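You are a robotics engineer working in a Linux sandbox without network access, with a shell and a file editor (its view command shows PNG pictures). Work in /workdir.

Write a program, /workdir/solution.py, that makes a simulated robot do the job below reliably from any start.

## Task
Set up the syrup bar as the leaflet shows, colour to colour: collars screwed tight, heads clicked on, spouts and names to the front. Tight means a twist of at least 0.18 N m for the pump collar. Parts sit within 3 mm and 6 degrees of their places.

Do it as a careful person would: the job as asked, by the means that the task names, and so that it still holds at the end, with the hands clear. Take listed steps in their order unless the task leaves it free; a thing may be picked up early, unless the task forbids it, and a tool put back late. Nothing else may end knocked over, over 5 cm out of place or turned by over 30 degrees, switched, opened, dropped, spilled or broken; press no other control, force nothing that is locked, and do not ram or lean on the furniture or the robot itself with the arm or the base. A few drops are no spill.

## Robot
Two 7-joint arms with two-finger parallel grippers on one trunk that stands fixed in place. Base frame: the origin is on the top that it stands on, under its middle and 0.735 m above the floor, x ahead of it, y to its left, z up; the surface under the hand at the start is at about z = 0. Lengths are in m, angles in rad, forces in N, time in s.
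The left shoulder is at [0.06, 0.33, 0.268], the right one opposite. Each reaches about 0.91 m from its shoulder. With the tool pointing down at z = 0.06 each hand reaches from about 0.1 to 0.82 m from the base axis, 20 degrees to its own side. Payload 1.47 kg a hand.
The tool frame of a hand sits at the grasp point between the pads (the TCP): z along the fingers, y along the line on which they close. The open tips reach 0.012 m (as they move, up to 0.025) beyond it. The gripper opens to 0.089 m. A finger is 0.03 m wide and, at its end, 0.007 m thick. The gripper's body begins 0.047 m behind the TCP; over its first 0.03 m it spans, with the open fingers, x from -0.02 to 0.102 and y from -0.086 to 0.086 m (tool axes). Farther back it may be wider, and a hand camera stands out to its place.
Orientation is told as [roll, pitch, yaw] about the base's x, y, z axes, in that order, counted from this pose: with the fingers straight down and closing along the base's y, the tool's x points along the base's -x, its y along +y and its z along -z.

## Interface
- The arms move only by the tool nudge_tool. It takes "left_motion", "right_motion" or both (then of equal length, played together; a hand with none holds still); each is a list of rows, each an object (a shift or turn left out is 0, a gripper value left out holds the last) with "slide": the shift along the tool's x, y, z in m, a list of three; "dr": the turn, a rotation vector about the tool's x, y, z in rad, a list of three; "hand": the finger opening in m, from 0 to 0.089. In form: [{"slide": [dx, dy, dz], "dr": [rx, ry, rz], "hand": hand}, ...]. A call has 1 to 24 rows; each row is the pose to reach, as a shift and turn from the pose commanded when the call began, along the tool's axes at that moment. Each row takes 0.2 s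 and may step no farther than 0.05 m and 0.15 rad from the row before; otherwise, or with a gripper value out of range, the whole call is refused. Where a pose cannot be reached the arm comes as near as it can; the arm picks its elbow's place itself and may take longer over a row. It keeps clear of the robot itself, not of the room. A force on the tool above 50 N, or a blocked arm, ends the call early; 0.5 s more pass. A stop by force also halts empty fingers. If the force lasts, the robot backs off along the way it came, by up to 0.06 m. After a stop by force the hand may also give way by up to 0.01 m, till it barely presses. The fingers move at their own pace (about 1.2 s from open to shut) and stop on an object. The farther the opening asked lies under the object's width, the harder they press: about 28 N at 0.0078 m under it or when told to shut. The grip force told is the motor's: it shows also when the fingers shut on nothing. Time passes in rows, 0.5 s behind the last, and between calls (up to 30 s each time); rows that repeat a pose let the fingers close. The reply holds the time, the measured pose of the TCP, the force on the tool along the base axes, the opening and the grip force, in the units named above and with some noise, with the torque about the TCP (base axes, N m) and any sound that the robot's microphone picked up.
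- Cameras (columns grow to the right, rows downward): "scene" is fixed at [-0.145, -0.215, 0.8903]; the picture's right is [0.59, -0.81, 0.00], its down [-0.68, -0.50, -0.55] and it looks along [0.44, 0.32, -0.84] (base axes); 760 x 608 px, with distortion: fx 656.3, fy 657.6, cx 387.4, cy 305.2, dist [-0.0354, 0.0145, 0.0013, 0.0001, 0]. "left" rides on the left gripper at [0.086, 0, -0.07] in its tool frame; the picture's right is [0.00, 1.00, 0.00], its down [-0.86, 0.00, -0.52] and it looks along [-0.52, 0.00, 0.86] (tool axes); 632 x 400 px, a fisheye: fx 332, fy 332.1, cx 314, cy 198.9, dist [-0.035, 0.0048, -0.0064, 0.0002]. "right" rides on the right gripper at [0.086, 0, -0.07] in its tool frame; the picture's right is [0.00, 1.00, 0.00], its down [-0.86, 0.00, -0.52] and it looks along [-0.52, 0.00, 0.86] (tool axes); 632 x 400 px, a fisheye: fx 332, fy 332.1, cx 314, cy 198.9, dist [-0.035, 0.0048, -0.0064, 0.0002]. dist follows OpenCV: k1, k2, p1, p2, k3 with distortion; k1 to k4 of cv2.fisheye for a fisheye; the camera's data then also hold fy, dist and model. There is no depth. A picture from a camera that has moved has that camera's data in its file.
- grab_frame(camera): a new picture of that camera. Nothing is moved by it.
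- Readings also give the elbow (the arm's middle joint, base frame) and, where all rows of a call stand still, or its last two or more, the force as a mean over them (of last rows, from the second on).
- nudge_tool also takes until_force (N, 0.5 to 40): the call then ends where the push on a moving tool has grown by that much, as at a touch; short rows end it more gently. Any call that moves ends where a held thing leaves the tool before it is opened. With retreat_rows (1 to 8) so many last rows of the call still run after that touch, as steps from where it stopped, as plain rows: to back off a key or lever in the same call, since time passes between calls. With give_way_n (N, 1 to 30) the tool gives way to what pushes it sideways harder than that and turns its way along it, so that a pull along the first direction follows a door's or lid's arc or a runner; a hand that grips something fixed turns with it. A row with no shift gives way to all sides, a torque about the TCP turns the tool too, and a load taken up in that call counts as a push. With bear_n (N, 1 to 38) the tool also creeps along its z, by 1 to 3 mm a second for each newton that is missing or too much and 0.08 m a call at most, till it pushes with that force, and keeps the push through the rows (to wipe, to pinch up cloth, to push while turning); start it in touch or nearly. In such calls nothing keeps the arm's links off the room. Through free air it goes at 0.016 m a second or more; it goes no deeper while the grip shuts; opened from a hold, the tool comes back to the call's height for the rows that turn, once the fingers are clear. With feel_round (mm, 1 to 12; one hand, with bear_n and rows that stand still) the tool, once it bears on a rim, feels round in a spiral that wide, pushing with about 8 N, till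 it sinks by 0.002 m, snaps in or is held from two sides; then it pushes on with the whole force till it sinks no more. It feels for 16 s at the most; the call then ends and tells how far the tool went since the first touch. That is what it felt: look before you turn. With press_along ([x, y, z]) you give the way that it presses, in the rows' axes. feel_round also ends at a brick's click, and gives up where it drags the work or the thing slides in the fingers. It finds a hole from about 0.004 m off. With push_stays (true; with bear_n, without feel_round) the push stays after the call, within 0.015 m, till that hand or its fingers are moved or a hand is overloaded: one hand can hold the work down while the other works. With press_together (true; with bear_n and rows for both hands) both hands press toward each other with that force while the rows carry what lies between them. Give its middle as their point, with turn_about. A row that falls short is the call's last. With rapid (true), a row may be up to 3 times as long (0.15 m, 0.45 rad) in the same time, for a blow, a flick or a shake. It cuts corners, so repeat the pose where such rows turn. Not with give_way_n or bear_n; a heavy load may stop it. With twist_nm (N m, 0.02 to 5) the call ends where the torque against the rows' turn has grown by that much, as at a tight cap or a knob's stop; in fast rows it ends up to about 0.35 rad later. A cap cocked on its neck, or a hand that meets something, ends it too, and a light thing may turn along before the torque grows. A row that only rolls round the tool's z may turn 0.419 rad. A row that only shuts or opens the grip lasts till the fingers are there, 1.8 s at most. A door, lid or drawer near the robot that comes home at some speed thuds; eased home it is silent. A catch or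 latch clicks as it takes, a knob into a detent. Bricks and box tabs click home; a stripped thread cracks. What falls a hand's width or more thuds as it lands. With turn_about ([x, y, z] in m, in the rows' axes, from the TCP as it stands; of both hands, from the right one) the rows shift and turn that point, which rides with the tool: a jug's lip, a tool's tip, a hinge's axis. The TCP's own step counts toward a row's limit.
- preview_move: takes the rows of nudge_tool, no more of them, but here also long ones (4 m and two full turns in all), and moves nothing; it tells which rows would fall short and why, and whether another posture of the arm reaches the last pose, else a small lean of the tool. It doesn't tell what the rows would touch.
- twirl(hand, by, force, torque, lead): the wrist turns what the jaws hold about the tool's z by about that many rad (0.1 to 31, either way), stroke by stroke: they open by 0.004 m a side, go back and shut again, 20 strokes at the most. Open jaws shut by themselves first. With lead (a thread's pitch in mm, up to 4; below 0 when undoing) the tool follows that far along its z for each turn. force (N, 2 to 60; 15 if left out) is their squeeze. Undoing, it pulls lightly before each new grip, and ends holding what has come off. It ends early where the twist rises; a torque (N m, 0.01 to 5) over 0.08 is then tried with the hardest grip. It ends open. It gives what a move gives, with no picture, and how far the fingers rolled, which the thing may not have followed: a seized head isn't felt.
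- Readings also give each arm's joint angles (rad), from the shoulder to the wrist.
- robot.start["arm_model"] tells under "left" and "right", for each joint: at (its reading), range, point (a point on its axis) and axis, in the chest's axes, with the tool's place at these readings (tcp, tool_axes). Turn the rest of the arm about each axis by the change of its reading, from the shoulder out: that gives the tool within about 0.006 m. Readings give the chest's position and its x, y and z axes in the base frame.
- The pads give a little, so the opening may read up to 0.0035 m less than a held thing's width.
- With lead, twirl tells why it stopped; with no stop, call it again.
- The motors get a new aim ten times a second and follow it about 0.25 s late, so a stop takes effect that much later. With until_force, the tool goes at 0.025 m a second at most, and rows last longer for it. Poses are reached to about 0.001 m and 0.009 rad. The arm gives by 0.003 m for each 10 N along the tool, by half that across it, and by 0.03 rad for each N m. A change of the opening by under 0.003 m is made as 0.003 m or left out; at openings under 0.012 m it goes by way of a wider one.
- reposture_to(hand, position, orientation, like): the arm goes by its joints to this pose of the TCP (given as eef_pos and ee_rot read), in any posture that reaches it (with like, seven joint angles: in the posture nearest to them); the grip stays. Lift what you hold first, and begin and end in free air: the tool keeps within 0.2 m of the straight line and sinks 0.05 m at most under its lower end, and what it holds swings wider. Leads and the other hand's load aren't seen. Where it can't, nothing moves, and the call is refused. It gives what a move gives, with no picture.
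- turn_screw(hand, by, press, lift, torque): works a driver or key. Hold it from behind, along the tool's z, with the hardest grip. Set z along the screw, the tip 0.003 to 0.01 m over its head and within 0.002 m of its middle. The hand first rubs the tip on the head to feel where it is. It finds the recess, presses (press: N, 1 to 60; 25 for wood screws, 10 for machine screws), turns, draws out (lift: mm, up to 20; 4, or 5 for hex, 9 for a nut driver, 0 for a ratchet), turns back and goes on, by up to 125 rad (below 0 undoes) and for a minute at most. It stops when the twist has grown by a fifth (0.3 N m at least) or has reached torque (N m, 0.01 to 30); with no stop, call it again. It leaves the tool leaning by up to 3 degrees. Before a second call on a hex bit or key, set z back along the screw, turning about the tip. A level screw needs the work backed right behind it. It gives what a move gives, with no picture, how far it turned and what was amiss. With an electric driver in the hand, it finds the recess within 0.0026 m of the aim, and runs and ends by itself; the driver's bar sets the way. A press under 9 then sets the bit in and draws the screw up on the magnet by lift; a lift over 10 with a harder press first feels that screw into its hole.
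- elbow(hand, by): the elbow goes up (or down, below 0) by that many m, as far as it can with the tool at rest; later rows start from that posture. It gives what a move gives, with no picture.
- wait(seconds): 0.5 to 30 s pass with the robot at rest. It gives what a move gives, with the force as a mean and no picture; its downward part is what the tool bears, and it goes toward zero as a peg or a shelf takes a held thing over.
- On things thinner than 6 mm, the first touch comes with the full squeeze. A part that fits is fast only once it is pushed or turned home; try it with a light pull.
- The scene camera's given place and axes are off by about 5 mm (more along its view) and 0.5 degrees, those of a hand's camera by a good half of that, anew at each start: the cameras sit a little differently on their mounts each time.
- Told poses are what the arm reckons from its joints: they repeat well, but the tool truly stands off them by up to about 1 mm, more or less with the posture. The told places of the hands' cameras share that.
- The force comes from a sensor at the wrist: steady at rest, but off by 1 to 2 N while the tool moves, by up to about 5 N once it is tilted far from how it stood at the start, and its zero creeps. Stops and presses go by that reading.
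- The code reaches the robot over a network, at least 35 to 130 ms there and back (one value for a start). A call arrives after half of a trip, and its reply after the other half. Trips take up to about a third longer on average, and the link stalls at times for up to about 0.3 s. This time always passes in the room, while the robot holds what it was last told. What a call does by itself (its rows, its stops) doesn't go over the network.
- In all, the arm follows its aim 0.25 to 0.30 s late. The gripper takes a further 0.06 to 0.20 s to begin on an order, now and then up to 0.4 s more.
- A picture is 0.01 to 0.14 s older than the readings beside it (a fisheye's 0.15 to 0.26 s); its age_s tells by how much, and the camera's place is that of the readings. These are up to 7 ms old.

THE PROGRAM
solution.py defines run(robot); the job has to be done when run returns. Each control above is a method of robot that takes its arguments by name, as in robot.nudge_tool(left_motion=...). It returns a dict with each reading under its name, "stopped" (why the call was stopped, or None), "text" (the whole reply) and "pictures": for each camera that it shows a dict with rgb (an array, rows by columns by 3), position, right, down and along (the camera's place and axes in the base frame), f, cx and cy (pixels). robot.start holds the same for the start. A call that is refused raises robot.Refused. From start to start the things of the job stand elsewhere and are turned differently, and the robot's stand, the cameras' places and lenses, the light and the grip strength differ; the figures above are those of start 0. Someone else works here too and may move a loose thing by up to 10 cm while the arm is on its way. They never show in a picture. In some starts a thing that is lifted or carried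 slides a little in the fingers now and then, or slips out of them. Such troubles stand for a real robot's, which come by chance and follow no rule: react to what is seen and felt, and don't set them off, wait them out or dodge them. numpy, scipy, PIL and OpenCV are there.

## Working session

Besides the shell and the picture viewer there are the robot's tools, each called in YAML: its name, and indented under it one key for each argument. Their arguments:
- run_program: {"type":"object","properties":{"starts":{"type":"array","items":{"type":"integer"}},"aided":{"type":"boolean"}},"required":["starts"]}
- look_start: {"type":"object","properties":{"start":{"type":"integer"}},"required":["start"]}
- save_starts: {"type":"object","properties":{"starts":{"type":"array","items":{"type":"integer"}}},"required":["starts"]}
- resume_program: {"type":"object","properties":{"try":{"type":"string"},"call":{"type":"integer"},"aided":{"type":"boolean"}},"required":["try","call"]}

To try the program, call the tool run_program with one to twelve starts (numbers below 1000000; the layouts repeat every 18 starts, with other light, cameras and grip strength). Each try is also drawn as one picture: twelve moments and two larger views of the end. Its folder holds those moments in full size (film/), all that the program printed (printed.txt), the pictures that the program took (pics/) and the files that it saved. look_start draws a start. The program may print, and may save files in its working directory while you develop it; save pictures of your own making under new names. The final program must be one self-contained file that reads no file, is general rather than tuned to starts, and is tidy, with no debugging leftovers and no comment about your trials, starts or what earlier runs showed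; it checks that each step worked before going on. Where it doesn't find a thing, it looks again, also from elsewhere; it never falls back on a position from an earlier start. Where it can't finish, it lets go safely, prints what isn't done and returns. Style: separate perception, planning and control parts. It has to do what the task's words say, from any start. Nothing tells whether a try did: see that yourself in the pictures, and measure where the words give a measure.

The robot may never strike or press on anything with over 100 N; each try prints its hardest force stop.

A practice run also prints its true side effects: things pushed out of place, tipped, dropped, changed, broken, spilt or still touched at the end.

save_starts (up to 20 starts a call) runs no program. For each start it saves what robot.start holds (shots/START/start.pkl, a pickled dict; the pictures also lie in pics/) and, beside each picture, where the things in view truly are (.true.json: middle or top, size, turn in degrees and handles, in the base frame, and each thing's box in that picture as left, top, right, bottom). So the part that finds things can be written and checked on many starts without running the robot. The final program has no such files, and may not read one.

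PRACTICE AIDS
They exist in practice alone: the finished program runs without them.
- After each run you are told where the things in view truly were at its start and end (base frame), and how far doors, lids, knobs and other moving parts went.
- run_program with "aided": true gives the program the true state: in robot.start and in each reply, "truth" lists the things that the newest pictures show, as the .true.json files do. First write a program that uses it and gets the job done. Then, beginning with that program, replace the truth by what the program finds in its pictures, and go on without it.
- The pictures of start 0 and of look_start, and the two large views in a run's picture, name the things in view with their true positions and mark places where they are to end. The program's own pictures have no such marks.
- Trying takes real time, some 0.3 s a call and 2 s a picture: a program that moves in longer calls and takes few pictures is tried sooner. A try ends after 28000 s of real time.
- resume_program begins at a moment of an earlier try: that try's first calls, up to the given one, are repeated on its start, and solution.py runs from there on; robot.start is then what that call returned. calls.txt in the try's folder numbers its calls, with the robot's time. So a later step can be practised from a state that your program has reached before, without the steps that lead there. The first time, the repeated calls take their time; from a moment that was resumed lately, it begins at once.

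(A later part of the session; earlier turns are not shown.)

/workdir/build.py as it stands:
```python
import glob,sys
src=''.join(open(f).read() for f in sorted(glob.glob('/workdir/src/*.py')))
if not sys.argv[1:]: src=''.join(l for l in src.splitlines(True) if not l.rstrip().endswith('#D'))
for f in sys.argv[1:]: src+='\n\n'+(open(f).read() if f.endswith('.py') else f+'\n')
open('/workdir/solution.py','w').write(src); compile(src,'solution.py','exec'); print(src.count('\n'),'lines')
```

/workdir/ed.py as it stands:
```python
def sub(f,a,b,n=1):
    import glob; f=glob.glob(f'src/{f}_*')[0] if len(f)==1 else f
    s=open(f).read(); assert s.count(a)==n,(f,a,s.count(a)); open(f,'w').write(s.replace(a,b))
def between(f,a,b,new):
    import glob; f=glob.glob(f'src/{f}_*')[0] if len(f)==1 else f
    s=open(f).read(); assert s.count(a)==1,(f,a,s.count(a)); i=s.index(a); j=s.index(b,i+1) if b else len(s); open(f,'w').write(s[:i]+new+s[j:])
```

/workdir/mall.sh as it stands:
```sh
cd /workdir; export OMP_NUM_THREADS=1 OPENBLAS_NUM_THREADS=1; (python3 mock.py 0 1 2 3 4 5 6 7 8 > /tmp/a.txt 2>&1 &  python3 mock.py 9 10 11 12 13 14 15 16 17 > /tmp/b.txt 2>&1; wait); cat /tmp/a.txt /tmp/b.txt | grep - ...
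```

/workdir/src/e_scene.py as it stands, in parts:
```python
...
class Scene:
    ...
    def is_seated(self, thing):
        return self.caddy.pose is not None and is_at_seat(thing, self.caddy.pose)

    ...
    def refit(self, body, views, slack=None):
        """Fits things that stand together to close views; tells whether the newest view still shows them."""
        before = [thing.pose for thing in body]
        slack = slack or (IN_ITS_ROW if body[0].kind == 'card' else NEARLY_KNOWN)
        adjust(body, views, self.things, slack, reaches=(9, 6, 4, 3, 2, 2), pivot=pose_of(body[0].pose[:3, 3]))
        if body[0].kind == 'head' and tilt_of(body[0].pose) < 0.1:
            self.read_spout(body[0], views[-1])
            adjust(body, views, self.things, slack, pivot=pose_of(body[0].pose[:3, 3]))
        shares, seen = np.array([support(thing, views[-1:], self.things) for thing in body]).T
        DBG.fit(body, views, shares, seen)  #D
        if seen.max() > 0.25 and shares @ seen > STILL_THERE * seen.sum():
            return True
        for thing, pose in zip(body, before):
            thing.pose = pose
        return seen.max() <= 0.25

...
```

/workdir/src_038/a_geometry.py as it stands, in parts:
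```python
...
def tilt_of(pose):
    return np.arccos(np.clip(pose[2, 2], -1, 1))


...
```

```bash
cd /workdir && cat src/g_control.py src/fa_rescue.py; cat dbg.py | head -150
```

```text
# ======================================================================================
# Control: the moves of one arm, and pictures
# ======================================================================================

class Trouble(Exception):
    """A step did not go as it should."""


class Arm:
    """One arm with its latest readings, its camera's mount and what it holds."""

    def __init__(self, robot, side):
        self.robot, self.side = robot, side
        self.mount = np.eye(4)      # the camera's true pose in the frame of its told pose
        self.hold = None
        self.read(robot.start)

    def read(self, reply):
        position, angles, self.joints, self.force, self.gap = (
            np.array(reply[f'{self.side}_{name}'], float)
            for name in ('eef_pos', 'ee_rot', 'joint angles', 'wrist_force', 'finger_gap'))
        self.pose = pose_of(position, Rotation.from_euler('xyz', angles).as_matrix() @ TOOL_DOWN)
        DBG.reply(reply)  #D
        return reply

    def call(self, control, **arguments):
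        try:
            return self.read(control(**arguments))
        except self.robot.Refused as refusal:
            raise Trouble(f'a move of the {self.side} arm was refused: {refusal}') from refusal

    def nudge(self, rows, **options):
        return self.call(self.robot.nudge_tool, **{f'{self.side}_motion': rows}, **options)

    def move(self, target, step=0.03, **options):
        """Goes straight to a tool pose; returns why it stopped early, if it did."""
        change = inverse(self.pose) @ target
        slide, turn = change[:3, 3], turn_of(change)
        count = int(min(max(length(slide) / step, length(turn) / min(10 * step, 0.1)) + 1, 24))
        return self.nudge([{'slide': (share * slide).tolist(), 'dr': (share * turn).tolist()}
                           for share in np.arange(1, count + 1) / count], **options)['stopped']

    def go(self, target, **options):
        """A move that has to arrive."""
        stopped = self.move(target, **options)
        if stopped or apart(self.pose, target) > 0.008:
            raise Trouble(f'the {self.side} hand did not get through: {stopped or "out of reach"}')

    def push(self, shift):
        """Shifts the commanded pose along the base axes, whatever the tool bears on; returns the reply."""
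        count = int(length(shift) / 0.02 + 1)
        return self.nudge([{'slide': (share * shift @ self.pose[:3, :3]).tolist()}
                           for share in np.arange(1, count + 1) / count])

    def press(self, idle, most, lowest):
        """Presses down step by step, giving way sideways, until a force or a height is reached or something snaps.

        Returns the shift of the commanded pose, and whether it snapped.
        """
        pushed, snapped = np.zeros(3), False
        while not snapped and (self.force - idle)[2] < most and self.pose[2, 3] > lowest and pushed[2] > -0.06:
            force = self.force - idle
            step = 0.00025 * force * [1, 1, 0] - (0.003 if force[2] < most - 27 else 0.0012) * UP
            reply = self.push(step)
            pushed, snapped = pushed + step, 'snap' in str(reply.get('heard'))
            if reply['stopped']:
                break
        return pushed, snapped

    def feel_down(self):
        """Bears down with what the hand holds, and circles until that sinks into its seat."""
        self.nudge([{}] * 3, bear_n=6, feel_round=2.5, press_along=(-UP @ self.pose[:3, :3]).tolist())

    def grip(self, opening):
        self.nudge([{'hand': float(opening)}])

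    def reposture(self, posture):
        """Goes to a posture by the joints; tells whether the robot took the order."""
        tool = tool_at(self.side, posture)
        angles = Rotation.from_matrix(tool[:3, :3] @ TOOL_DOWN).as_euler('xyz')
        try:
            reply = self.read(self.robot.reposture_to(
                hand=self.side, position=tool[:3, 3].tolist(), orientation=angles.tolist(), like=posture.tolist()))
        except self.robot.Refused:
            DBG.say('REFUSED', self.side, self.joints, posture.round(2))  #D
            return False
        if reply['stopped']:
            raise Trouble(f'the {self.side} arm was stopped: {reply["stopped"]}')
        return True

    def follow(self, postures):
        """Passes through postures. Where the robot finds no way by itself, it is led by shorter steps."""
        for posture in postures:
            for between in np.linspace(self.joints, posture, 5)[1:]:
                if self.reposture(posture):
                    break
                if not self.reposture(between):
                    self.go(tool_at(self.side, between))

    def twirl(self, **options):
        return self.call(self.robot.twirl, hand=self.side, **options)

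    def rest(self):
        """Stands still for a moment; returns the mean force on the tool."""
        self.call(self.robot.wait, seconds=0.5)
        return self.force

    def riding(self):
        """Balls that cover the fingers and what they hold."""
        return finger_balls(self.gap) + (load_balls(self.hold.part, self.hold.in_hand) if self.hold else [])

    def still_holds(self):
        """The held part still stops the fingers, if only with a thinner place."""
        return self.gap > self.hold.grip.squeeze + 0.002

    def is_low(self):
        return headroom(self.pose, self.riding()) > 0.004

    def rise(self):
        if self.is_low():
            self.go(raised(self.pose, headroom(self.pose, self.riding())))

    def release(self, thing):
        self.grip((self.hold.grip if self.hold else GRIPS[thing.kind]).opening)
        self.hold = None
        self.move(raised(self.pose, 0.03), step=0.01)


class Hold:
    """A part in a hand."""

    def __init__(self, part, grip, in_hand, way_back=None):
        self.part, self.grip, self.in_hand, self.way_back = part, grip, in_hand, way_back
        self.agreement = 0.83       # how well the hand's camera should show it while it has not slipped
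        self.in_doubt = False
        self.misses = 0

    def pads(self):
        """The pose between the pads, in the tool's frame, with y on the closing line and z along the part."""
        along = (self.in_hand @ pose_of(turn=self.grip.end))[:3, 2]
        return pose_of(self.grip.pad, (0, np.arctan2(along[0], along[2]), 0))


def view_from(picture, camera, arms):
    """A view from a picture that was taken with the arms as they stand."""
    solids = body_solids({side: arm.joints for side, arm in arms.items()},
                         {side: arm.gap for side, arm in arms.items()}, camera)
    DBG.picture(picture, camera, arms)  #D
    if camera not in arms:
        return View(picture, np.eye(4), solids)
    arm = arms[camera]
    fingertips = Thing('fingertips', pose=arm.pose) if arm.gap > WIDE_OPEN - 0.001 else None
    return View(picture, arm.mount, solids, fingertips)


# ======================================================================================
# Planning: taking up a fallen part and righting it from hand to hand
# ======================================================================================

PASS_PRICE = 3.0
STAND_OFF = 0.11        # from this far back a hand comes to a part that the other holds
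MEETING_PLACES = [pose_of(at, (pitch, 0, yaw)) @ pose_of(turn=(0, roll + 0.1, 0))
                  for at in ((0.28, 0, 0.36), (0.34, 0, 0.42))
                  for pitch, yaw, roll in itertools.product((0, -0.5, 0.5), (0, -0.5, 0.5), ROUND)]


def hand_balls(grip, grasp):
    """Balls in a part's frame that cover a hand as it closes on it, with room to spare round its body."""
    wrist = [(0, 0, z, 0.046) for z in (-0.17, -0.21)]
    body = np.vstack([LINK_BALLS[LINK_BALLS[:, 0] == TOOL, 1:], wrist]) + [0, 0, 0, 0.012]
    balls = np.vstack([body, finger_balls(grip.width), finger_balls(grip.opening)])
    return np.column_stack([carry(grasp, balls[:, :3]), balls[:, 3]])


@functools.cache
def rescue_grasps(kind):
    """Grips, tool poses in the part's frame, prices and hand balls of all ways to hold a fallen part."""
    grips, grasps, prices = zip(*[(grip, grasp, min(price, 1 + 0.2 * price))
                                  for grip in RESCUES[kind] for grasp, price in grasps_of(grip)])
    return grips, grasps, np.array(prices), np.array(list(map(hand_balls, grips, grasps)))


def leaves_room(hand, kind):
    """For which of the rescue grasps a hand that holds the part leaves room."""
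    others = rescue_grasps(kind)[3]
    return gaps_between(others[..., :3], others[..., 3], hand).min(1) > 0.0005


@functools.cache
def possible_passes(kind):
    return np.array([leaves_room(hand, kind) for hand in rescue_grasps(kind)[3]])


def prices_to_seat(part, seat, things, now):
    """For each side and rescue grasp, the price of all the rest of the way to the seat."""
    grips, grasps, handiness, _ = rescue_grasps(part.kind)
    fitting = np.array([bool(grip.fits) for grip in grips])
    prices = {side: np.full(len(grips), np.inf) for side in SIDES}
    for side, k in itertools.product(SIDES, np.flatnonzero(fitting)):
        way = plan_put(part, inverse(grasps[k]), seat, things, side, now)
        if way:
            prices[side][k] = 2 * way.price + handiness[k]
    for side in SIDES * 3:
        onward = np.where(possible_passes(part.kind), prices[other(side)], np.inf).min(1)
        prices[side] = np.where(fitting, prices[side], onward + PASS_PRICE + handiness)
    return prices


def cheapest_pick(part, offers, things, now, askew):
    """The best of the offers (a grip, a grasp and its price for each side) that a hand can take up, or None."""
    picks = []
    for grip, grasp, prices in offers:
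        tool, loads = part.pose @ grasp, [load_balls(part, inverse(grasp))]
        if tool[2, 2] < -0.55 and abs(tool[2, 1]) < askew and lowest_fingertip(tool, grip.width) > -0.0012:
            picks += [Transfer(way.price + prices[way.side] + 5 * abs(tool[2, 1]), part, grip, grasp, way)
                      for way in reaches([tool], things, finger_balls(grip.opening), loads)]
    return next((pick for pick in sorted(picks, key=lambda pick: pick.price) if np.isfinite(pick.price)
                 and has_room(pick.pick, things, finger_balls(pick.grip.opening), now)), None)


def plan_rescue(part, seat, things, now):
    """The best way to take up a part, however it lies, so that it can be passed on to its seat; or None."""
    things = [each for each in things if each is not part]
    grips, grasps, _, _ = rescue_grasps(part.kind)
    onward = prices_to_seat(part, seat, things, now)
    prices = [{side: onward[side][k] for side in SIDES} for k in range(len(grips))]
    return cheapest_pick(part, zip(grips, grasps, prices), things, now, 0.3)


def plan_haul(part, things, now):
    """Any way, even askew, to lift a hemmed-in part so that it can be laid on a free spot; or None."""
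    offers = [(grip, grasp @ turn_about(grip.pad, (roll, 0, 0)), dict.fromkeys(SIDES, 4 * abs(roll)))
              for grip in RESCUES[part.kind] + HAULS.get(part.kind, ()) for grasp, _ in grasps_of(grip)
              for roll in (0, -0.25, 0.25, -0.5, 0.5)]
    return cheapest_pick(part, offers, [each for each in things if each is not part], now, 0.6)


class Meeting(NamedTuple):
    price: float
    grip: Grip              # of the hand that takes the part
    grasp: np.ndarray
    postures: dict          # for each side, from the part back to the stand-off


def plan_meeting(grasps, things):
    """The price and both arms' postures for holding a part in the air with these grasps, one for each side."""
    between = unit(grasps['right'][:3, 2] - grasps['left'][:3, 2])
    facing = pose_of(turn=Rotation.align_vectors([(0, 1, 0)], [between])[0].as_matrix())
    prices, postures, fingers = 0.0, {}, finger_balls(WIDE_OPEN)
    for side in SIDES:
        tools = np.array([[place @ facing @ shifted(grasps[side], -grasps['left'][:3, 3]) @ pose_of((0, 0, -back))
                           for back in np.linspace(0, STAND_OFF, 3)] for place in MEETING_PLACES])
        postures[side], price = Space(side, things, fingers).rate(tools)
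        looks_up = 1.5 * ramp(tools[:, 0, 2, :3] @ CAMERA_AXIS, -0.6, 0.6) + 2 * ramp(tools[:, 0, 2, 2], 0, 0.5)
        wrist_flipped = postures[side][..., 5].min(1) < 0.3
        prices = prices + price + looks_up + 3 * wrist_flipped
    for k in np.argsort(prices)[:np.isfinite(prices).sum()]:
        left, right = (np.column_stack(arm_balls(side, postures[side][k, 0]))[LINK_BALLS[:, 0] < TOOL]
                       for side in SIDES)
        if gaps_between(left[:, :3], left[:, 3], right).min() > 0.04:
            return prices[k], {side: postures[side][k] for side in SIDES}
    return np.inf, None


def plan_pass(part, grip, in_hand, seat, things, side, now):
    """The meeting at which the other hand takes over a held part, or None."""
    grips, grasps, _, _ = rescue_grasps(part.kind)
    onward = np.where(leaves_room(hand_balls(grip, inverse(in_hand)), part.kind),
                      prices_to_seat(part, seat, things, now)[other(side)], np.inf)
    best = Meeting(np.inf, None, None, None)
    for k in np.argsort(onward)[:6]:
        price, postures = plan_meeting({side: inverse(in_hand), other(side): grasps[k]}, things)
        if price + onward[k] < best.price:
            best = Meeting(price + onward[k], grips[k], grasps[k], postures)
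    return best if best.grip else None


def plan_set_down(part, in_hand, gap, things, side):
    """The postures and the tool pose with which a held part meets a free spot of the table, or None."""
    riding = finger_balls(gap) + load_balls(part, in_hand)
    tools = [tool_down(x, y, 0, yaw, wrap(upright_lean(in_hand), np.pi / 2))
             for x, y, yaw in itertools.product((0.2, 0.3, 0.4), np.arange(-0.3, 0.55, 0.1), SQUARE)]
    tools = [raised(tool, headroom(tool, riding) - OVER_ALL) for tool in tools]
    ways = reaches(tools, things, riding + [(0, 0, 0.02, 0.06)], sides=[side])
    return (ways[0].postures, tools[ways[0].choice]) if ways else None
import pickle, time, traceback
class DBG:
    job=None; lines=[]; n=0; t=0; truth=[]; events=[]; t0=time.time(); stopped=None; STOP=99
    @classmethod
    def say(c,*a):
        c.lines.append(f'{c.t:5.0f} p{c.n-1:<3d} '+' '.join(map(str,a))); open('log.txt','a').write(c.lines[-1]+'\n')
    @classmethod
    def reply(c,r):
        c.t=r.get('time',c.t)
        if r.get('truth'): c.truth=r['truth']; c.watch()
        odd={k:v for k,v in r.items() if k=='heard' or 'leant' in k or 'reach' in k or 'short' in k}
        if odd or (r.get('stopped') and 'as was asked' not in r['stopped']): c.say('   reply',str(r.get('stopped'))[:150],odd)
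    @classmethod
    def picture(c,p,cam,arms):
        q=dict(p); q['rgb']=cv2.imencode('.png',np.ascontiguousarray(p['rgb']))[1]
        j=c.job; st=[(t.kind,t.colour,t.pose) for t in j.scene.things] if j else []
        pickle.dump(dict(n=c.n,cam=cam,pic=q,q={h:a.joints for h,a in arms.items()},gaps={h:a.gap for h,a in arms.items()},tools={h:a.pose for h,a in arms.items()},
            mounts={h:a.mount.copy() for h,a in arms.items()},things=st,truth=c.truth,load={h:(a.hold.part.kind,a.hold.part.colour,a.hold.in_hand) for h,a in arms.items() if a.hold}),open(f'views{c.n//40:02d}.pkl','ab')); c.n+=1
    @classmethod
    def true_of(c,t,pose):
        out=[]
        for o in c.truth:
            if o['name'].split()[-1]==t.kind and (t.kind in('collar','caddy') or o['name'].startswith(t.colour)):
                mid={'bottle':(0,0,.061),'pump':(0,0,-.032),'collar':(0,0,.009),'head':(0,-.016,.012),'card':(0,0,.023),'caddy':(0,0,.02)}[t.kind]
                out.append(((carry(pose,mid)-o['centre'])*1000,o))
        if not out: return ''
        e,o=min(out,key=lambda e:length(e[0])); s=f" err {e.round(1)} true {o['yaw']} {o['tilt']}"
        for a in c.job.hands.arms.values():
            if a.hold and str(a.hold.part)==str(t): s+=f" inh {(carry(inverse(a.pose),o['centre'])*1000).round(1)}"
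        return s
    @classmethod
    def fit(c,body,views,shares,seen,tag='fit'):
        c.say('  ',tag,'; '.join(f'{t} {a:.2f}/{b:.2f}' for t,a,b in zip(body,shares,seen)),(body[0].pose[:3,3]*1000).round(1),f'{np.degrees(yaw_of(body[0].pose)):.1f} {np.degrees(tilt_of(body[0].pose)):.1f}',c.true_of(body[0],body[0].pose))
    @classmethod
    def note(c,what,t,arm,show=True):
        c.say(what if show else '   '+what,t,arm.side[0],(arm.pose[:3,3]*1000).round(1),'F',arm.force,'gap',arm.gap,'q',arm.joints.round(1))
    @classmethod
    def survey(c,j):
        c.say('survey',[str(t) for t in j.scene.missing()],[(a.mount[:3,3]*1000).round(1) for a in j.arms.values()])
    @classmethod
    def trouble(c,j):
        c.say('TROUBLE',traceback.format_exc().strip().split('\n')[-1]); c.STOP-=1
        if c.STOP<=0: j.troubles=99
    @classmethod
    def found(c,t):
        if t.pose is not None: c.say('found',t,np.round(t.score,2),(t.pose[:3,3]*1000).round(1),f'{np.degrees(tilt_of(t.pose)):.0f}',c.true_of(t,t.pose))
    @classmethod
    def tried(c,*a): pass
    @classmethod
    def picked(c,arm): pass
    last={}; RESUME=None
    @classmethod
    def watch(c):
        held=[str(a.hold.part).split()[-1] for a in c.job.hands.arms.values() if a.hold] if c.job else []
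        for o in c.truth:
            seen=c.last.setdefault(o['name'],[]); k=min(seen,key=lambda p:length(np.subtract(p['centre'],o['centre'])),default=None)
            d=9 if k is None else length(np.subtract(k['centre'],o['centre']))
            if o['name']=='pump collar' and len(seen)<3 and d>.01: seen.append(o); continue
            if k is None: seen.append(o); continue
            if d>.004 or abs(o['tilt']-k['tilt'])>4:
                if o['centre'][2]<.07 and o['name'].split()[-1] not in held or o['tilt']>20: c.say('MOVED',o['name'],k['centre'],'->',o['centre'],o['yaw'],o['tilt'])
                if o['name']=='pump collar': seen.append(o)
                else: seen[:]=[o]
    @classmethod
    def snap(c,j):
        T=j.scene.things
        pickle.dump(dict(poses=[t.pose for t in T],done=[t in j.done for t in T],mounts={h:a.mount for h,a in j.hands.arms.items()}),open(f'snap{c.t:.1f}.pkl','wb'))
    @classmethod
    def resume(c,j):
        if not c.RESUME: return False
        d=pickle.load(open(c.RESUME,'rb'))
        for t,p,k in zip(j.scene.things,d['poses'],d['done']):
            t.pose=p
            if k: j.done.add(t); j.clicked.add(t)
        for h,a in j.hands.arms.items(): a.mount[:]=d['mounts'][h]
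        j.hands.survey=lambda:None
        if any(d['done']): globals()['plan_caddy_slide']=lambda *a:None
        return True
    @classmethod
    def end(c): print('done',len(c.job.done),'pictures',c.n,'cpu %.0f'%time.process_time())
np.set_printoptions(suppress=True,linewidth=200)
```

```bash
cd /workdir && sed -n 150,300p src/d_vision.py; cat cs.py; cat lg
```

```text
    def contrast(self, pixels, width=2.0):
        """How much more each point's paint shows inside than outside; pixels is (points, tries, 2)."""
        result = np.zeros(pixels.shape[:2])
        for name in set(self.paints):
            mine, image = self.paints == name, self.view.paint(name)
            step = width * self.normals[mine, None]
            result[mine] = self.view.sample(image, pixels[mine] - step) - self.view.sample(image, pixels[mine] + step)
        return np.clip(result, -0.5, 1)

    def edges(self, reach):
        """How far out from each point its edge lies in the picture (pixels), and how clearly."""
        steps = np.arange(-reach - 1, reach + 1.25, 0.5)
        line = self.pixels[:, None] + steps[:, None] * self.normals[:, None]
        tangents = self.normals[:, None, ::-1] * [1, -1]
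        colours = sum(self.view.sample(self.view.rgb, line + k * tangents) for k in (-1, 0, 1)) / 3
        change = length(colours[:, 2:] - colours[:, :-2])
        peaks = (change[:, 1:-1] >= change[:, :-2]) & (change[:, 1:-1] > change[:, 2:])
        clear = (ramp(change[:, 1:-1] / (length(colours[:, 2:-2]) + 30), 0.01, 0.07)
                 * np.maximum(self.contrast(line[:, 2:-2]), 0.4 * self.close[:, None] * (reach <= 3)) * peaks)
        best = (clear * change[:, 1:-1] ** 0.5 * np.exp(-0.5 * (steps[2:-2] / reach) ** 2)).argmax(1)
        rows = np.arange(len(best))
        before, top, after = (change[rows, best + k] for k in range(3))
        between = (after - before) / np.maximum(2 * (2 * top - before - after), 1e-6)
        return steps[best + 2] + 0.5 * np.clip(between, -0.5, 0.5), clear[rows, best]

    def effect(self, frame):
        """Pixels that the points move outward for shifts along and turns about the axes of a frame."""
        pull = np.einsum('ni,nij->nj', self.normals, self.slopes)
        return np.hstack([pull @ frame[:3, :3], np.cross(self.points - frame[:3, 3], pull) @ frame[:3, :3]])


def scenery_for(thing, view, things):
    if thing is not None and thing is view.fingertips:
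        return Obstacles([])
    return Obstacles(view.robot_solids + [placed for each in things if each is not thing for placed in each.placed()])


def adjust(movable, views, things, slack, mounts=(), reaches=(6, 4, 3, 2, 2), pivot=None):
    """Moves things, and camera mounts, until the outlines lie on the edges in the views.

    slack: how far a thing may be off along and about its own origin's base axes (six numbers).
    With a pivot, the things move as one body, along and about the axes of that pose.
    """
    bodies = [[thing] for thing in movable] if pivot is None else [movable]
    spread = np.array(list(slack) * len(bodies) + list(MOUNT_SLACK) * len(mounts)) + 1e-9
    moved = np.zeros(len(spread))
    sights = [(k, thing, view) for k, body in enumerate(bodies) for thing in body for view in views]
    sights += [(None, view.fingertips, view) for view in views if mounts and view.fingertips]
    for reach in reaches:
        frames = [pose_of(body[0].pose[:3, 3]) if pivot is None else pivot for body in bodies]
        rows, misses, weights = [], [], []
        for k, thing, view in sights:
            outline = Outline(thing, thing.pose, view, scenery_for(thing, view, things))
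            if len(outline.points) < 8:
                continue
            row = np.zeros((len(outline.points), len(spread)))
            if k is not None:
                row[:, 6 * k:6 * k + 6] = outline.effect(frames[k])
            for m, mount in enumerate(mounts, len(bodies)):
                if view.mount is mount:
                    row[:, 6 * m:6 * m + 6] = -outline.effect(view.pose)
            miss, clear = outline.edges(reach)
            rows.append(row * spread)
            misses.append(miss)
            weights.append(clear * min(1.0, EDGES_PER_VIEW / len(miss)))
        if not rows:
            return
        rows, misses, weights = np.vstack(rows), np.concatenate(misses), np.concatenate(weights)
        step = np.zeros(len(spread))
        for scale in np.geomspace(reach, reach / 4, 5):
            weighted = rows.T * weights / (1 + ((misses - rows @ step) / scale) ** 2) ** 2
            step = np.linalg.solve(weighted @ rows + np.eye(len(step)), weighted @ misses - moved)
        moved += step
        changes = [pose_of(*np.split(part, 2)) for part in (step * spread).reshape(-1, 6)]
        for body, frame, change in zip(bodies, frames, changes):
            for thing in body:
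                thing.pose = frame @ change @ inverse(frame) @ thing.pose
        for mount, change in zip(mounts, changes[len(bodies):]):
            mount[:] = mount @ change


def support(thing, views, things):
    """The share of a thing's outline that shows as it should, and how many whole outlines were in view."""
    shown = seen = 0.0
    for view in views:
        outline = Outline(thing, thing.pose, view, scenery_for(thing, view, things))
        if len(outline.points):
            shown += outline.edges(2)[1].sum() / outline.whole
            seen += len(outline.points) / outline.whole
    return shown / max(seen, 1e-6), seen


def evidence(thing, poses, view, things):
    """For each pose, how many points of the outline speak for it, less those that speak against it."""
    scenery = scenery_for(thing, view, things)
    outlines = (Outline(thing, pose, view, scenery) for pose in poses)
    return np.array([np.sum(outline.edges(3)[1] - 0.25) if len(outline.points) else 0 for outline in outlines])


def pattern(thing, pose, views, things):
    """How much the brightness varies over a thing's mark if it has this pose; midway if no view shows the mark."""
    mark, spreads = MARKS[thing.kind], []
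    points = carry(pose, mark.points)
    for view in views:
        eye, pixels = view.pose[:3, 3], view.project(points)
        entries = scenery_for(thing, view, things).entries(eye, points.reshape(-1, 3))
        seen = view.shows(pixels) & np.all(entries > 0.98, axis=1).reshape(points.shape[:2])
        if seen.mean() > 0.6 and unit(eye - points.mean((0, 1))) @ pose[:3, :3] @ mark.normal > 0.3:
            light = np.log(view.sample(view.rgb, pixels).mean(2) + 8)
            spreads.append(np.ptp(np.percentile((light - cv2.blur(light, (7, 1)))[seen], (12, 88))))
    return np.median(spreads or [mark.plain])


def top_view(views, things, paint, height):
    """The paint on a level over the table, averaged over the views, and how many views see each cell.

    Cells that known things hide, or behind which they show that paint, are not seen.
    """
    points = np.dstack([TABLE_GRID, np.full(TABLE_GRID.shape[:2], height)])
    sparse = points[1::3, 1::3]
    total, count = np.zeros((2, *points.shape[:2]), np.float32)
    for view in views:
        pixels, scenery = view.project(points), scenery_for(None, view, things)
        limits = [np.inf if solid.paint == paint else 0.99 for solid in scenery.solids]
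        clear = view.shows(pixels[1::3, 1::3])
        clear[clear] = np.all(scenery.entries(view.pose[:3, 3], sparse[clear]) >= limits, axis=1)
        seen = view.shows(pixels) & clear.repeat(3, 0).repeat(3, 1)
        total += seen * np.clip(view.sample(view.paint(paint), pixels), 0, 1)
        count += seen
    return total / np.maximum(count, 1), count


def footprint_filter(solids, rest):
    """A filter for top views: positive under the solids in this rest, negative on a rim round them."""
    shapes = [carry(rest, solid.corners)[:, 1::-1] for solid in solids]
    half = int(np.abs(np.vstack(shapes)).max() / CELL) + 7
    under = np.zeros((2 * half + 1, 2 * half + 1), np.uint8)
    for corners in shapes:
        cv2.fillConvexPoly(under, cv2.convexHull(np.round(corners / CELL + half).astype(np.int32)), 1)
    rim = cv2.dilate(under, np.ones((11, 11))) - cv2.dilate(under, np.ones((3, 3)))
    return under / under.sum() - rim / rim.sum()


def guesses(thing, views, things, rests, allowed, most=5):
    """Yields poses for each spot at which the top view shows the thing's first paint in about its shape."""
    solids = [solid for solid in thing.solids if solid.paint == thing.solids[0].paint]
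    paint, count = top_view(views, things, solids[0].paint, carry(rests[0], solids[0].corners)[:, 2].mean())
    paint *= count / (count + 1)
    scores = np.array([cv2.filter2D(paint, -1, footprint_filter(solids, rest)) for rest in rests]) * allowed
    least = max(0.04, 0.3 * scores.max())
"""caddy slide statistics: cs.py seed0 seed1 layouts... (seed 0 = no teleport)"""
from dv import *
from truth import truth
ROOM=pickle.load(open('room.pkl','rb')); now={h:high_posture(h,0,.3,.4) for h in SIDES}
def scene(n,seed):
    S=Scene(); cols=list(COLOURS)
    for t in map(from_truth,truth(n)): (S.caddy if t.kind=='caddy' else S.parts[t.kind][t.colour or cols.pop()]).pose=t.pose
    S.place_stand('pump'); S.place_stand('card'); S.leaflet.pose=ROOM[n][0]
    for w,p in zip(S.walls.values(),ROOM[n][1:]): w.pose=p
    if seed:
        rng=np.random.default_rng(seed*100+n); t=S.caddy; ob=obstacles_of(S.others(t)); lo,hi=t.corners.min(0),t.corners.max(0)
        rim=np.array(list(itertools.product(np.linspace(lo[0],hi[0],15),np.linspace(lo[1],hi[1],9),[.003,.012])))
        for _ in range(300):
            a=rng.uniform(0,7); d=rng.uniform(.04,.1); P=shifted(t.pose,(d*np.cos(a),d*np.sin(a),0))@flat_pose(0,0,rng.uniform(-.5,.5)); w=carry(P,rim)
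            if ob.distance(w).min()>.015 and gaps_between(w,0,FEET).min()>.02 and P[0,3]>.1: t.pose=P; break
    return S
for n in map(int,sys.argv[3:]):
  for seed in range(int(sys.argv[1]),int(sys.argv[2])):
    S=scene(n,seed); t0=time.process_time(); P0=S.caddy.pose; msg=''
    for _ in range(3):
        s=plan_caddy_slide(S,now)
        if not s: break
        S.homes.setdefault(S.caddy,S.caddy.pose); S.caddy.pose=s[1]; msg+=f' C{apart(P0,s[1])*100:.0f}/{np.degrees(yaw_of(inverse(P0)@s[1])):.0f}'
    worst=max((fitting_price(p,S.caddy.pose,S.fixtures,now),p.kind) for p in S.loose[1:] if p.kind!='card')
    for k in KINDS[:-1]:
        for c in COLOURS: S.parts[k][c].pose=seat_of(k,c,S.caddy.pose)
    for _ in range(3):
        s=plan_rack_slide(S,now)
        if not s: break
        S.homes.setdefault(S.rack,S.rack.pose); S.rack.pose=s[1]; msg+=' R'
    out=[]
    for c in S.parts['card'].values():
        t=plan_transfer(c,S.seat(c),S.things,now)
        if not t: out.append((99,'NONE')); continue
        sp=Space(t.pick.side,S.others(c),finger_balls(.064)); f=lambda q:f'{sp.clearance(q).min()*1000:.0f}/{min(sp.from_robot(q).min()*1000,99):.0f}/{q[:,3].min():.1f}'
        out.append((t.price,f'{t.pick.side[0]} {t.price:.1f} pick {f(t.pick.postures)} put {f(t.put.postures)}'))
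    print(n,seed,msg,'|',max(out)[1],'|',f'{worst[1]} {worst[0]:.1f}' if worst[0]>2.5 else '',f'cpu {time.process_time()-t0:.0f}',flush=True)
#!/bin/bash
# lg RUN [from] [to] : condensed log
sed -n "${2:-1},${3:-9999}p" /workdir/runs/$1/log.txt | sed 's/ q \[.*//; s/  */ /g; s/<run_path>.Trouble: //' | cut -c1-170
```

```bash
cd /workdir && python3 - <<'E'
from ed import *
sub('e',"if body[0].kind == 'head' and tilt_of(body[0].pose) < 0.1:","if body[0].kind == 'head' and self.is_seated(body[0]):")
E
python3 build.py dbg.py 'DBG.STOP=20' && (timeout 560 bash mall.sh)
```

```text
2484 lines
      1 0 drag caddy 0.044 0.0
      1 0 done 15 time 902 calls 401 looks 99 cpu 27 [] caL2.0
      1 1 done 15 time 884 calls 401 looks 100 cpu 17 [] caR2.2
      2 2 drag rack 0.08 0.0
      1 2 done 15 time 923 calls 409 looks 100 cpu 27 [] 
      1 3 done 15 time 805 calls 363 looks 94 cpu 15 [] boL1.9
      1 4 drag caddy 0.044 -0.23
      1 4 done 15 time 879 calls 400 looks 99 cpu 36 [] 
      1 5 drag caddy 0.0 0.45
      1 5 drag rack 0.04 -0.0
      1 5 drag rack 0.04 0.0
      1 5 done 15 time 977 calls 444 looks 105 cpu 78 [] caL2.4
      1 6 done 15 time 788 calls 356 looks 94 cpu 15 [] 
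      1 7 drag caddy 0.044 0.23
      1 7 drag caddy 0.023 0.67
      2 7 drag rack 0.08 0.0
      1 7 done 15 time 998 calls 451 looks 113 cpu 60 [] 
      1 8 done 15 time 862 calls 390 looks 97 cpu 16 [] boL2.0
      1 9 done 15 time 891 calls 393 looks 94 cpu 17 [] 
      1 10 drag rack 0.12 -0.0
      1 10 drag rack 0.12 0.0
      1 10 done 15 time 875 calls 393 looks 103 cpu 24 [] 
      1 11 drag caddy 0.0 0.45
      2 11 drag rack 0.08 0.0
      1 11 done 15 time 929 calls 424 looks 108 cpu 40 [] 
      1 12 done 15 time 861 calls 392 looks 97 cpu 17 [] boL1.9
      1 13 done 15 time 882 calls 401 looks 100 cpu 17 [] coL4.9
      1 14 drag caddy 0.044 -0.0
      1 14 done 15 time 863 calls 387 looks 99 cpu 27 [] 
      1 15 done 15 time 835 calls 384 looks 100 cpu 15 [] 
      1 16 done 15 time 813 calls 369 looks 94 cpu 15 [] 
      1 17 drag caddy 0.0 0.23
      1 17 done 15 time 868 calls 391 looks 102 cpu 28 [] 
```

run_program:
  starts: [214,221,223]

```text
start 214: the program ran to its end; ended at 1172 s after 590 calls; force stops 0; side effects: none; picture: runs/039_start214/film.png
truly, at the start (base frame, m): syrup caddy middle [0.347, 0.164, 0.02], turned -88.0 degrees; yellow syrup bottle middle [0.318, 0.468, 0.061], turned -37.0 degrees; yellow syrup pump middle [0.428, 0.349, 0.088], turned -120.0 degrees; yellow name card middle [0.428, -0.123, 0.028], turned -103.0 degrees; red syrup bottle middle [0.233, 0.477, 0.061], turned -43.0 degrees; red syrup pump middle [0.491, 0.456, 0.088], turned -120.0 degrees; red name card middle [0.41, -0.202, 0.028], turned -103.0 degrees; green syrup bottle middle [0.205, 0.201, 0.061], turned -159.0 degrees; green syrup pump middle [0.46, 0.402, 0.088], turned -120.0 degrees; green name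 card middle [0.445, -0.045, 0.028], turned -103.0 degrees; pump collar middle [0.163, 0.014, 0.009], turned -69.0 degrees; yellow pump head middle [0.293, -0.159, 0.012], turned -75.0 degrees; pump collar middle [0.17, -0.052, 0.009], turned -10.0 degrees; red pump head middle [0.331, -0.031, 0.012], turned -115.0 degrees; pump collar middle [0.214, -0.192, 0.009], turned -121.0 degrees; green pump head middle [0.235, -0.073, 0.012], turned -119.0 degrees
truly, at the end (base frame, m): syrup caddy middle [0.347, 0.164, 0.02], turned -88.0 degrees; yellow syrup bottle middle [0.363, 0.243, 0.075], turned -88.0 degrees; yellow syrup pump middle [0.363, 0.243, 0.104], turned -88.0 degrees; yellow name card middle [0.308, 0.243, 0.047], turned -88.0 degrees; red syrup bottle middle [0.365, 0.164, 0.075], turned -178.0 degrees; red syrup pump middle [0.365, 0.164, 0.104], turned -130.0 degrees; red name card middle [0.308, 0.163, 0.047], turned -88.0 degrees; green syrup bottle middle [0.367, 0.084, 0.075], turned -177.0 degrees; green syrup pump middle [0.368, 0.084, 0.104], turned 171.0 degrees; green name card middle [0.311, 0.082, 0.047], turned -88.0 degrees; pump collar middle [0.365, 0.164, 0.132], turned -78.0 degrees; yellow pump head middle [0.347, 0.243, 0.18], turned -91.0 degrees; pump collar middle [0.367, 0.084, 0.132], turned 12.0 degrees; red pump head middle [0.349, 0.164, 0.18], turned -91.0 degrees; pump collar middle [0.363, 0.243, 0.132], turned -101.0 degrees; green pump head middle [0.352, 0.083, 0.18], turned -88.0 degrees
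Trouble: the green pump seems to have slipped in the fingers
Trouble: the yellow pump seems to have slipped in the fingers
Trouble: the red pump seems to have slipped in the fingers
The syrup bar is set up.
done 15 pictures 121 cpu 69

start 221: the program ran to its end; ended at 1313 s after 668 calls; force stops 0; side effects: none; picture: runs/039_start221/film.png
truly, at the start (base frame, m): syrup caddy middle [0.262, 0.148, 0.02], turned 169.0 degrees; yellow syrup bottle middle [0.266, 0.473, 0.061], turned -173.0 degrees; yellow syrup pump middle [0.401, 0.292, 0.088], turned -64.0 degrees; yellow name card middle [0.474, -0.219, 0.028], turned -111.0 degrees; red syrup bottle middle [0.383, 0.509, 0.061], turned 25.0 degrees; red syrup pump middle [0.348, 0.404, 0.088], turned -64.0 degrees; red name card middle [0.445, -0.293, 0.028], turned -111.0 degrees; green syrup bottle middle [0.163, -0.051, 0.061], turned -8.0 degrees; green syrup pump middle [0.375, 0.348, 0.088], turned -64.0 degrees; green name card middle [0.503, -0.144, 0.028], turned -111.0 degrees; pump collar middle [0.312, -0.097, 0.009], turned -99.0 degrees; yellow pump head middle [0.284, -0.236, 0.012], turned -80.0 degrees; pump collar middle [0.172, -0.143, 0.009], turned -40.0 degrees; red pump head middle [0.382, -0.011, 0.012], turned 177.0 degrees; pump collar middle [0.17, -0.221, 0.009], turned -125.0 degrees; green pump head middle [0.292, -0.165, 0.012], turned -94.0 degrees
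truly, at the end (base frame, m): syrup caddy middle [0.265, 0.147, 0.02], turned 148.0 degrees; yellow syrup bottle middle [0.324, 0.089, 0.075], turned 149.0 degrees; yellow syrup pump middle [0.323, 0.089, 0.104], turned -158.0 degrees; yellow name card middle [0.353, 0.137, 0.047], turned 148.0 degrees; red syrup bottle middle [0.256, 0.132, 0.075], turned -31.0 degrees; red syrup pump middle [0.256, 0.131, 0.104], turned -100.0 degrees; red name card middle [0.286, 0.18, 0.047], turned 148.0 degrees; green syrup bottle middle [0.188, 0.173, 0.075], turned 58.0 degrees; green syrup pump middle [0.188, 0.173, 0.104], turned -64.0 degrees; green name card middle [0.218, 0.222, 0.047], turned 148.0 degrees; pump collar middle [0.188, 0.173, 0.132], turned -91.0 degrees; yellow pump head middle [0.331, 0.102, 0.18], turned 148.0 degrees; pump collar middle [0.324, 0.089, 0.132], turned 6.0 degrees; red pump head middle [0.264, 0.145, 0.18], turned 147.0 degrees; pump collar middle [0.256, 0.132, 0.132], turned -166.0 degrees; green pump head middle [0.196, 0.187, 0.18], turned 148.0 degrees
Trouble: the yellow pump seems to have slipped in the fingers
Trouble: the green pump seems to have slipped in the fingers
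The syrup bar is set up.
done 15 pictures 128 cpu 102

start 223: the program ran to its end; ended at 1321 s after 703 calls; force stops 0; side effects: none; picture: runs/039_start223/film.png
truly, at the start (base frame, m): syrup caddy middle [0.232, 0.178, 0.02], turned -172.0 degrees; yellow syrup bottle middle [0.068, 0.465, 0.061], turned 132.0 degrees; yellow syrup pump middle [0.403, 0.315, 0.088], turned -94.0 degrees; yellow name card middle [0.395, -0.065, 0.028], turned -91.0 degrees; red syrup bottle middle [0.277, 0.338, 0.061], turned -45.0 degrees; red syrup pump middle [0.412, 0.439, 0.088], turned -94.0 degrees; red name card middle [0.395, -0.145, 0.028], turned -91.0 degrees; green syrup bottle middle [0.348, 0.609, 0.061], turned -79.0 degrees; green syrup pump middle [0.408, 0.377, 0.088], turned -94.0 degrees; green name card middle [0.396, 0.015, 0.028], turned -91.0 degrees; pump collar middle [0.213, 0.052, 0.009], turned -113.0 degrees; yellow pump head middle [0.178, -0.181, 0.012], turned -89.0 degrees; pump collar middle [0.205, -0.044, 0.009], turned -80.0 degrees; red pump head middle [0.307, 0.013, 0.012], turned -107.0 degrees; pump collar middle [0.133, -0.044, 0.009], turned -79.0 degrees; green pump head middle [0.317, -0.125, 0.012], turned -108.0 degrees
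truly, at the end (base frame, m): syrup caddy middle [0.188, 0.209, 0.02], turned -172.0 degrees; yellow syrup bottle middle [0.27, 0.202, 0.075], turned 8.0 degrees; yellow syrup pump middle [0.27, 0.201, 0.104], turned -118.0 degrees; yellow name card middle [0.263, 0.257, 0.047], turned -172.0 degrees; red syrup bottle middle [0.191, 0.191, 0.075], turned -172.0 degrees; red syrup pump middle [0.191, 0.191, 0.104], turned 125.0 degrees; red name card middle [0.395, -0.145, 0.028], turned -91.0 degrees; green syrup bottle middle [0.112, 0.18, 0.075], turned -172.0 degrees; green syrup pump middle [0.112, 0.18, 0.104], turned -83.0 degrees; green name card middle [0.396, 0.015, 0.028], turned -91.0 degrees; pump collar middle [0.112, 0.18, 0.132], turned -19.0 degrees; yellow pump head middle [0.268, 0.217, 0.18], turned -171.0 degrees; pump collar middle [0.27, 0.202, 0.132], turned -52.0 degrees; red pump head middle [0.189, 0.207, 0.18], turned -171.0 degrees; pump collar middle [0.191, 0.191, 0.132], turned -84.0 degrees; green pump head middle [0.109, 0.195, 0.179], turned -172.0 degrees
Trouble: not where it was: caddy
Trouble: the green pump seems to have slipped in the fingers
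Trouble: the green collar did not come tight
Trouble: out of sight or reach: red card, green card
Trouble: out of sight or reach: red card, green card
Trouble: out of sight or reach: red card, green card
Trouble: out of sight or reach: red card, green card
Trouble: out of sight or reach: red card, green card
Trouble: out of sight or reach: red card, green card
Trouble: out of sight or reach: red card, green card
Trouble: out of sight or reach: red card, green card
Trouble: out of sight or reach: red card, green card
Trouble: out of sight or reach: red card, green card
Trouble: out of sight or reach: red card, green card
Trouble: out of sight or reach: red card, green card
Giving up: the next part could not be fitted
Not done: red card, green card
done 13 pictures 134 cpu 114
```

```bash
cd /workdir; ./lg 039_start223 1 40; ./lg 039_start223 | grep -n "TROUBLE\|twirl\|dragged\|REFUSED" | head -30; ./lg 039_start223 | tail -50 | head -30
```

```text
 60 p13 survey [] [array([ 1.2, 2.6, -5.5]), array([-0.4, -1.1, -5.1])]
 102 p14 fit caddy 0.74/0.88 [232.4 177.5 0. ] -172.2 0.0 
 110 p15 fit caddy 0.03/0.71 [232.4 177.5 0. ] -172.2 0.0 
 110 p15 TROUBLE not where it was: caddy
 133 p17 found caddy [0.1 1.72] [188.6 208.5 0. ] 0 
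 152 p18 fit red bottle 0.63/1.00 [277.6 337.7 -0. ] 44.3 0.0 
 160 p19 fit red bottle 0.62/1.00 [277.4 337.8 -0. ] 45.8 0.0 
 166 p20 fit red bottle 0.72/0.82 [276.6 337.3 -0. ] 47.5 0.0 
 169 p20 took red bottle l [279.5 339.6 86.7] F [0. 0.8 0.4] gap 0.0496
 176 p21 held red bottle 0.90/0.00 [190.4 191.1 232.7] -82.1 0.1 
 176 p21 fit caddy 0.84/0.86 [188.5 208.4 0. ] -172.1 0.0 
 186 p22 held red bottle 0.94/0.00 [191.6 191.3 48.1] -82.1 0.1 
 186 p22 fit caddy 0.80/0.77 [188.3 208.5 0. ] -172.1 0.0 
 187 p22 over red bottle l [191.1 187.4 130.4] F [ 0.3 0.1 -1.2] gap 0.0496
 192 p22 down 0.1 True red bottle l [191.5 187.8 100.9] F [ 0.5 0.4 -1.6] gap 0.0496
 196 p23 fit red bottle 0.73/0.79 [191.5 190.5 13.4] -82.4 0.0 
 196 p23 verify [-0.7 0.8 -0.6] -0.3 red bottle
 196 p23 fit red bottle 0.69/0.79 [191.5 190.4 14. ] -82.4 0.0 
 204 p24 fit yellow bottle 0.76/0.48 [ 67.6 464.2 -0. ] 41.8 0.0 
 212 p25 fit yellow bottle 0.69/1.00 [ 68.1 464.1 -0. ] 40.4 0.0 
 219 p26 fit yellow bottle 0.68/0.82 [ 68.2 464.2 -0. ] 40.5 0.0 
 221 p26 took yellow bottle l [ 65.5 467.2 86. ] F [-0.1 0.6 0.2] gap 0.0499
 231 p27 held yellow bottle 0.78/0.00 [270.3 201.7 232.4] -82.0 0.2 
 231 p27 fit caddy 0.51/0.30 [188.8 208.8 0. ] -171.9 0.0 
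 240 p28 held yellow bottle 0.78/0.00 [269.4 203.6 48.2] -82.0 0.2 
 240 p28 fit caddy 0.62/0.46 [188.8 208.9 0. ] -172.2 0.0 
 241 p28 over yellow bottle l [275. 203.5 130. ] F [ 0.8 0.5 -1.6] gap 0.0499
 246 p28 down -0.2 True yellow bottle l [274.1 202.8 99.9] F [0.1 0.8 0.3] gap 0.0496
 250 p29 fit yellow bottle 0.74/0.79 [270.6 201.7 13.7] -81.5 0.0 
 250 p29 verify [-0.1 0.7 -0.3] 0.6 yellow bottle
 250 p29 fit yellow bottle 0.74/0.79 [270.8 201.8 14. ] -81.6 0.0 
 255 p30 fit green bottle 0.94/0.46 [349.2 607.8 -0. ] 10.8 0.0 
 263 p31 fit green bottle 0.49/1.00 [349.2 608.1 -0. ] 11.9 0.0 
 270 p32 fit green bottle 0.55/0.83 [348.5 608.3 -0. ] 13.9 0.0 
 272 p32 took green bottle l [352.9 609. 85.9] F [0.6 0.5 0.1] gap 0.0496
 280 p33 held green bottle 0.79/0.00 [111.9 180.8 232.7] -82.1 0.2 
 280 p33 fit caddy 0.76/0.31 [188.7 208.8 0. ] -171.9 0.0 
 289 p34 held green bottle 0.67/0.00 [111.6 180.9 48.4] -82.1 0.2 
 289 p34 fit caddy 0.55/0.40 [188.3 208.6 0. ] -171.9 0.0 
 290 p34 over green bottle l [112.8 175. 129.2] F [ 0.7 0. -1.7] gap 0.0496
4: 110 p15 TROUBLE not where it was: caddy
62: 376 p45 TROUBLE the green pump seems to have slipped in the fingers
96: 557 p62 twirl the twist at the wrist rose to the torque asked for 12.689 None yellow collar l [271. 203. 150.1] F [ 0.6 -0.1 0.5] gap 0.0552
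113: 697 p71 twirl None 7.156 None green collar r [110.8 180.1 151.9] F [-0.7 -0.1 0.1] gap 0.0552
114: 699 p71 TROUBLE the green collar did not come tight
120: 765 p74 twirl the twist at the wrist rose to the torque asked for 5.411 None green collar r [111.5 180.2 153.8] F [-0.7 -0.3 0.2] gap 0.0552
138: 913 p83 twirl the twist at the wrist rose to the torque asked for 12.636 None red collar r [190.6 191.3 149.4] F [-0.9 -0.1 0.2] gap 0.0549
205: 1193 p111 TROUBLE out of sight or reach: red card, green card
208: 1212 p113 TROUBLE out of sight or reach: red card, green card
211: 1222 p115 TROUBLE out of sight or reach: red card, green card
214: 1233 p117 TROUBLE out of sight or reach: red card, green card
217: 1243 p119 TROUBLE out of sight or reach: red card, green card
220: 1253 p121 TROUBLE out of sight or reach: red card, green card
223: 1263 p123 TROUBLE out of sight or reach: red card, green card
226: 1273 p125 TROUBLE out of sight or reach: red card, green card
229: 1283 p127 TROUBLE out of sight or reach: red card, green card
232: 1293 p129 TROUBLE out of sight or reach: red card, green card
235: 1303 p131 TROUBLE out of sight or reach: red card, green card
238: 1314 p133 TROUBLE out of sight or reach: red card, green card
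 1137 p104 press -0.2 True green head l [111.7 180.7 215.6] F [ 1.1 -1.1 23.4] gap 0.0
 1141 p105 fit green head 0.91/0.89 [111.8 180. 167. ] -172.2 0.0 
 1141 p105 verify [0.2 0. 0. ] -0.3 green head
 1150 p106 fit yellow card 0.00/0.00 [395.6 -65.1 5. ] -90.6 0.0 
 1159 p107 fit yellow card 0.99/1.00 [394.9 -64.8 5. ] -90.6 0.0 
 1163 p108 fit yellow card 0.98/1.00 [394.5 -64.6 5. ] -90.6 0.0 
 1165 p108 took yellow card l [379.9 -64.9 51.7] F [-0.4 -0.9 1.2] gap 0.0521
 1176 p109 held yellow card 1.00/0.00 [262.6 257.2 228.6] -172.0 0.1 
 1176 p109 fit caddy 0.86/0.05 [188.4 208.2 0. ] -171.8 0.0 
 1184 p110 held yellow card 1.00/0.00 [261.4 257.5 48.2] -172.0 0.1 
 1184 p110 fit caddy 0.72/0.75 [188.5 207.9 0. ] -171.8 0.0 
 1184 p110 slot [-0.2 0.7]
 1186 p110 over yellow card l [259.9 272.4 90.6] F [ 0.3 -0.2 0.4] gap 0.0521
 1190 p110 down 0.2 True yellow card l [260.1 272.6 70.5] F [0. 0.2 0.9] gap 0.0521
 1193 p111 fit yellow card 0.97/0.39 [262.6 257.3 23.5] -171.6 0.0 
 1193 p111 verify [-0.2 -0.4 -0.5] 0.1 yellow card
 1193 p111 TROUBLE out of sight or reach: red card, green card
 1212 p113 found red card [0. 0.] [ 394.6 -145.1 5. ] 0 
 1212 p113 found green card [0. 0.12] [396.3 14.5 5. ] 0 
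 1212 p113 TROUBLE out of sight or reach: red card, green card
 1222 p115 found red card [0. 0.] [ 394.7 -145.2 5. ] 0 
 1222 p115 found green card [0. 0.12] [396.7 13.1 5. ] 0 
 1222 p115 TROUBLE out of sight or reach: red card, green card
 1233 p117 found red card [0. 0.04] [ 394.5 -145.5 5. ] 0 
 1233 p117 found green card [0. 0.12] [396.5 13.6 5. ] 0 
 1233 p117 TROUBLE out of sight or reach: red card, green card
 1243 p119 found red card [0. 0.] [ 394.7 -144.6 5. ] 0 
 1243 p119 found green card [0. 0.12] [396.5 14.2 5. ] 0 
 1243 p119 TROUBLE out of sight or reach: red card, green card
 1253 p121 found red card [0. 0.04] [ 394.6 -145. 5. ] 0 
```

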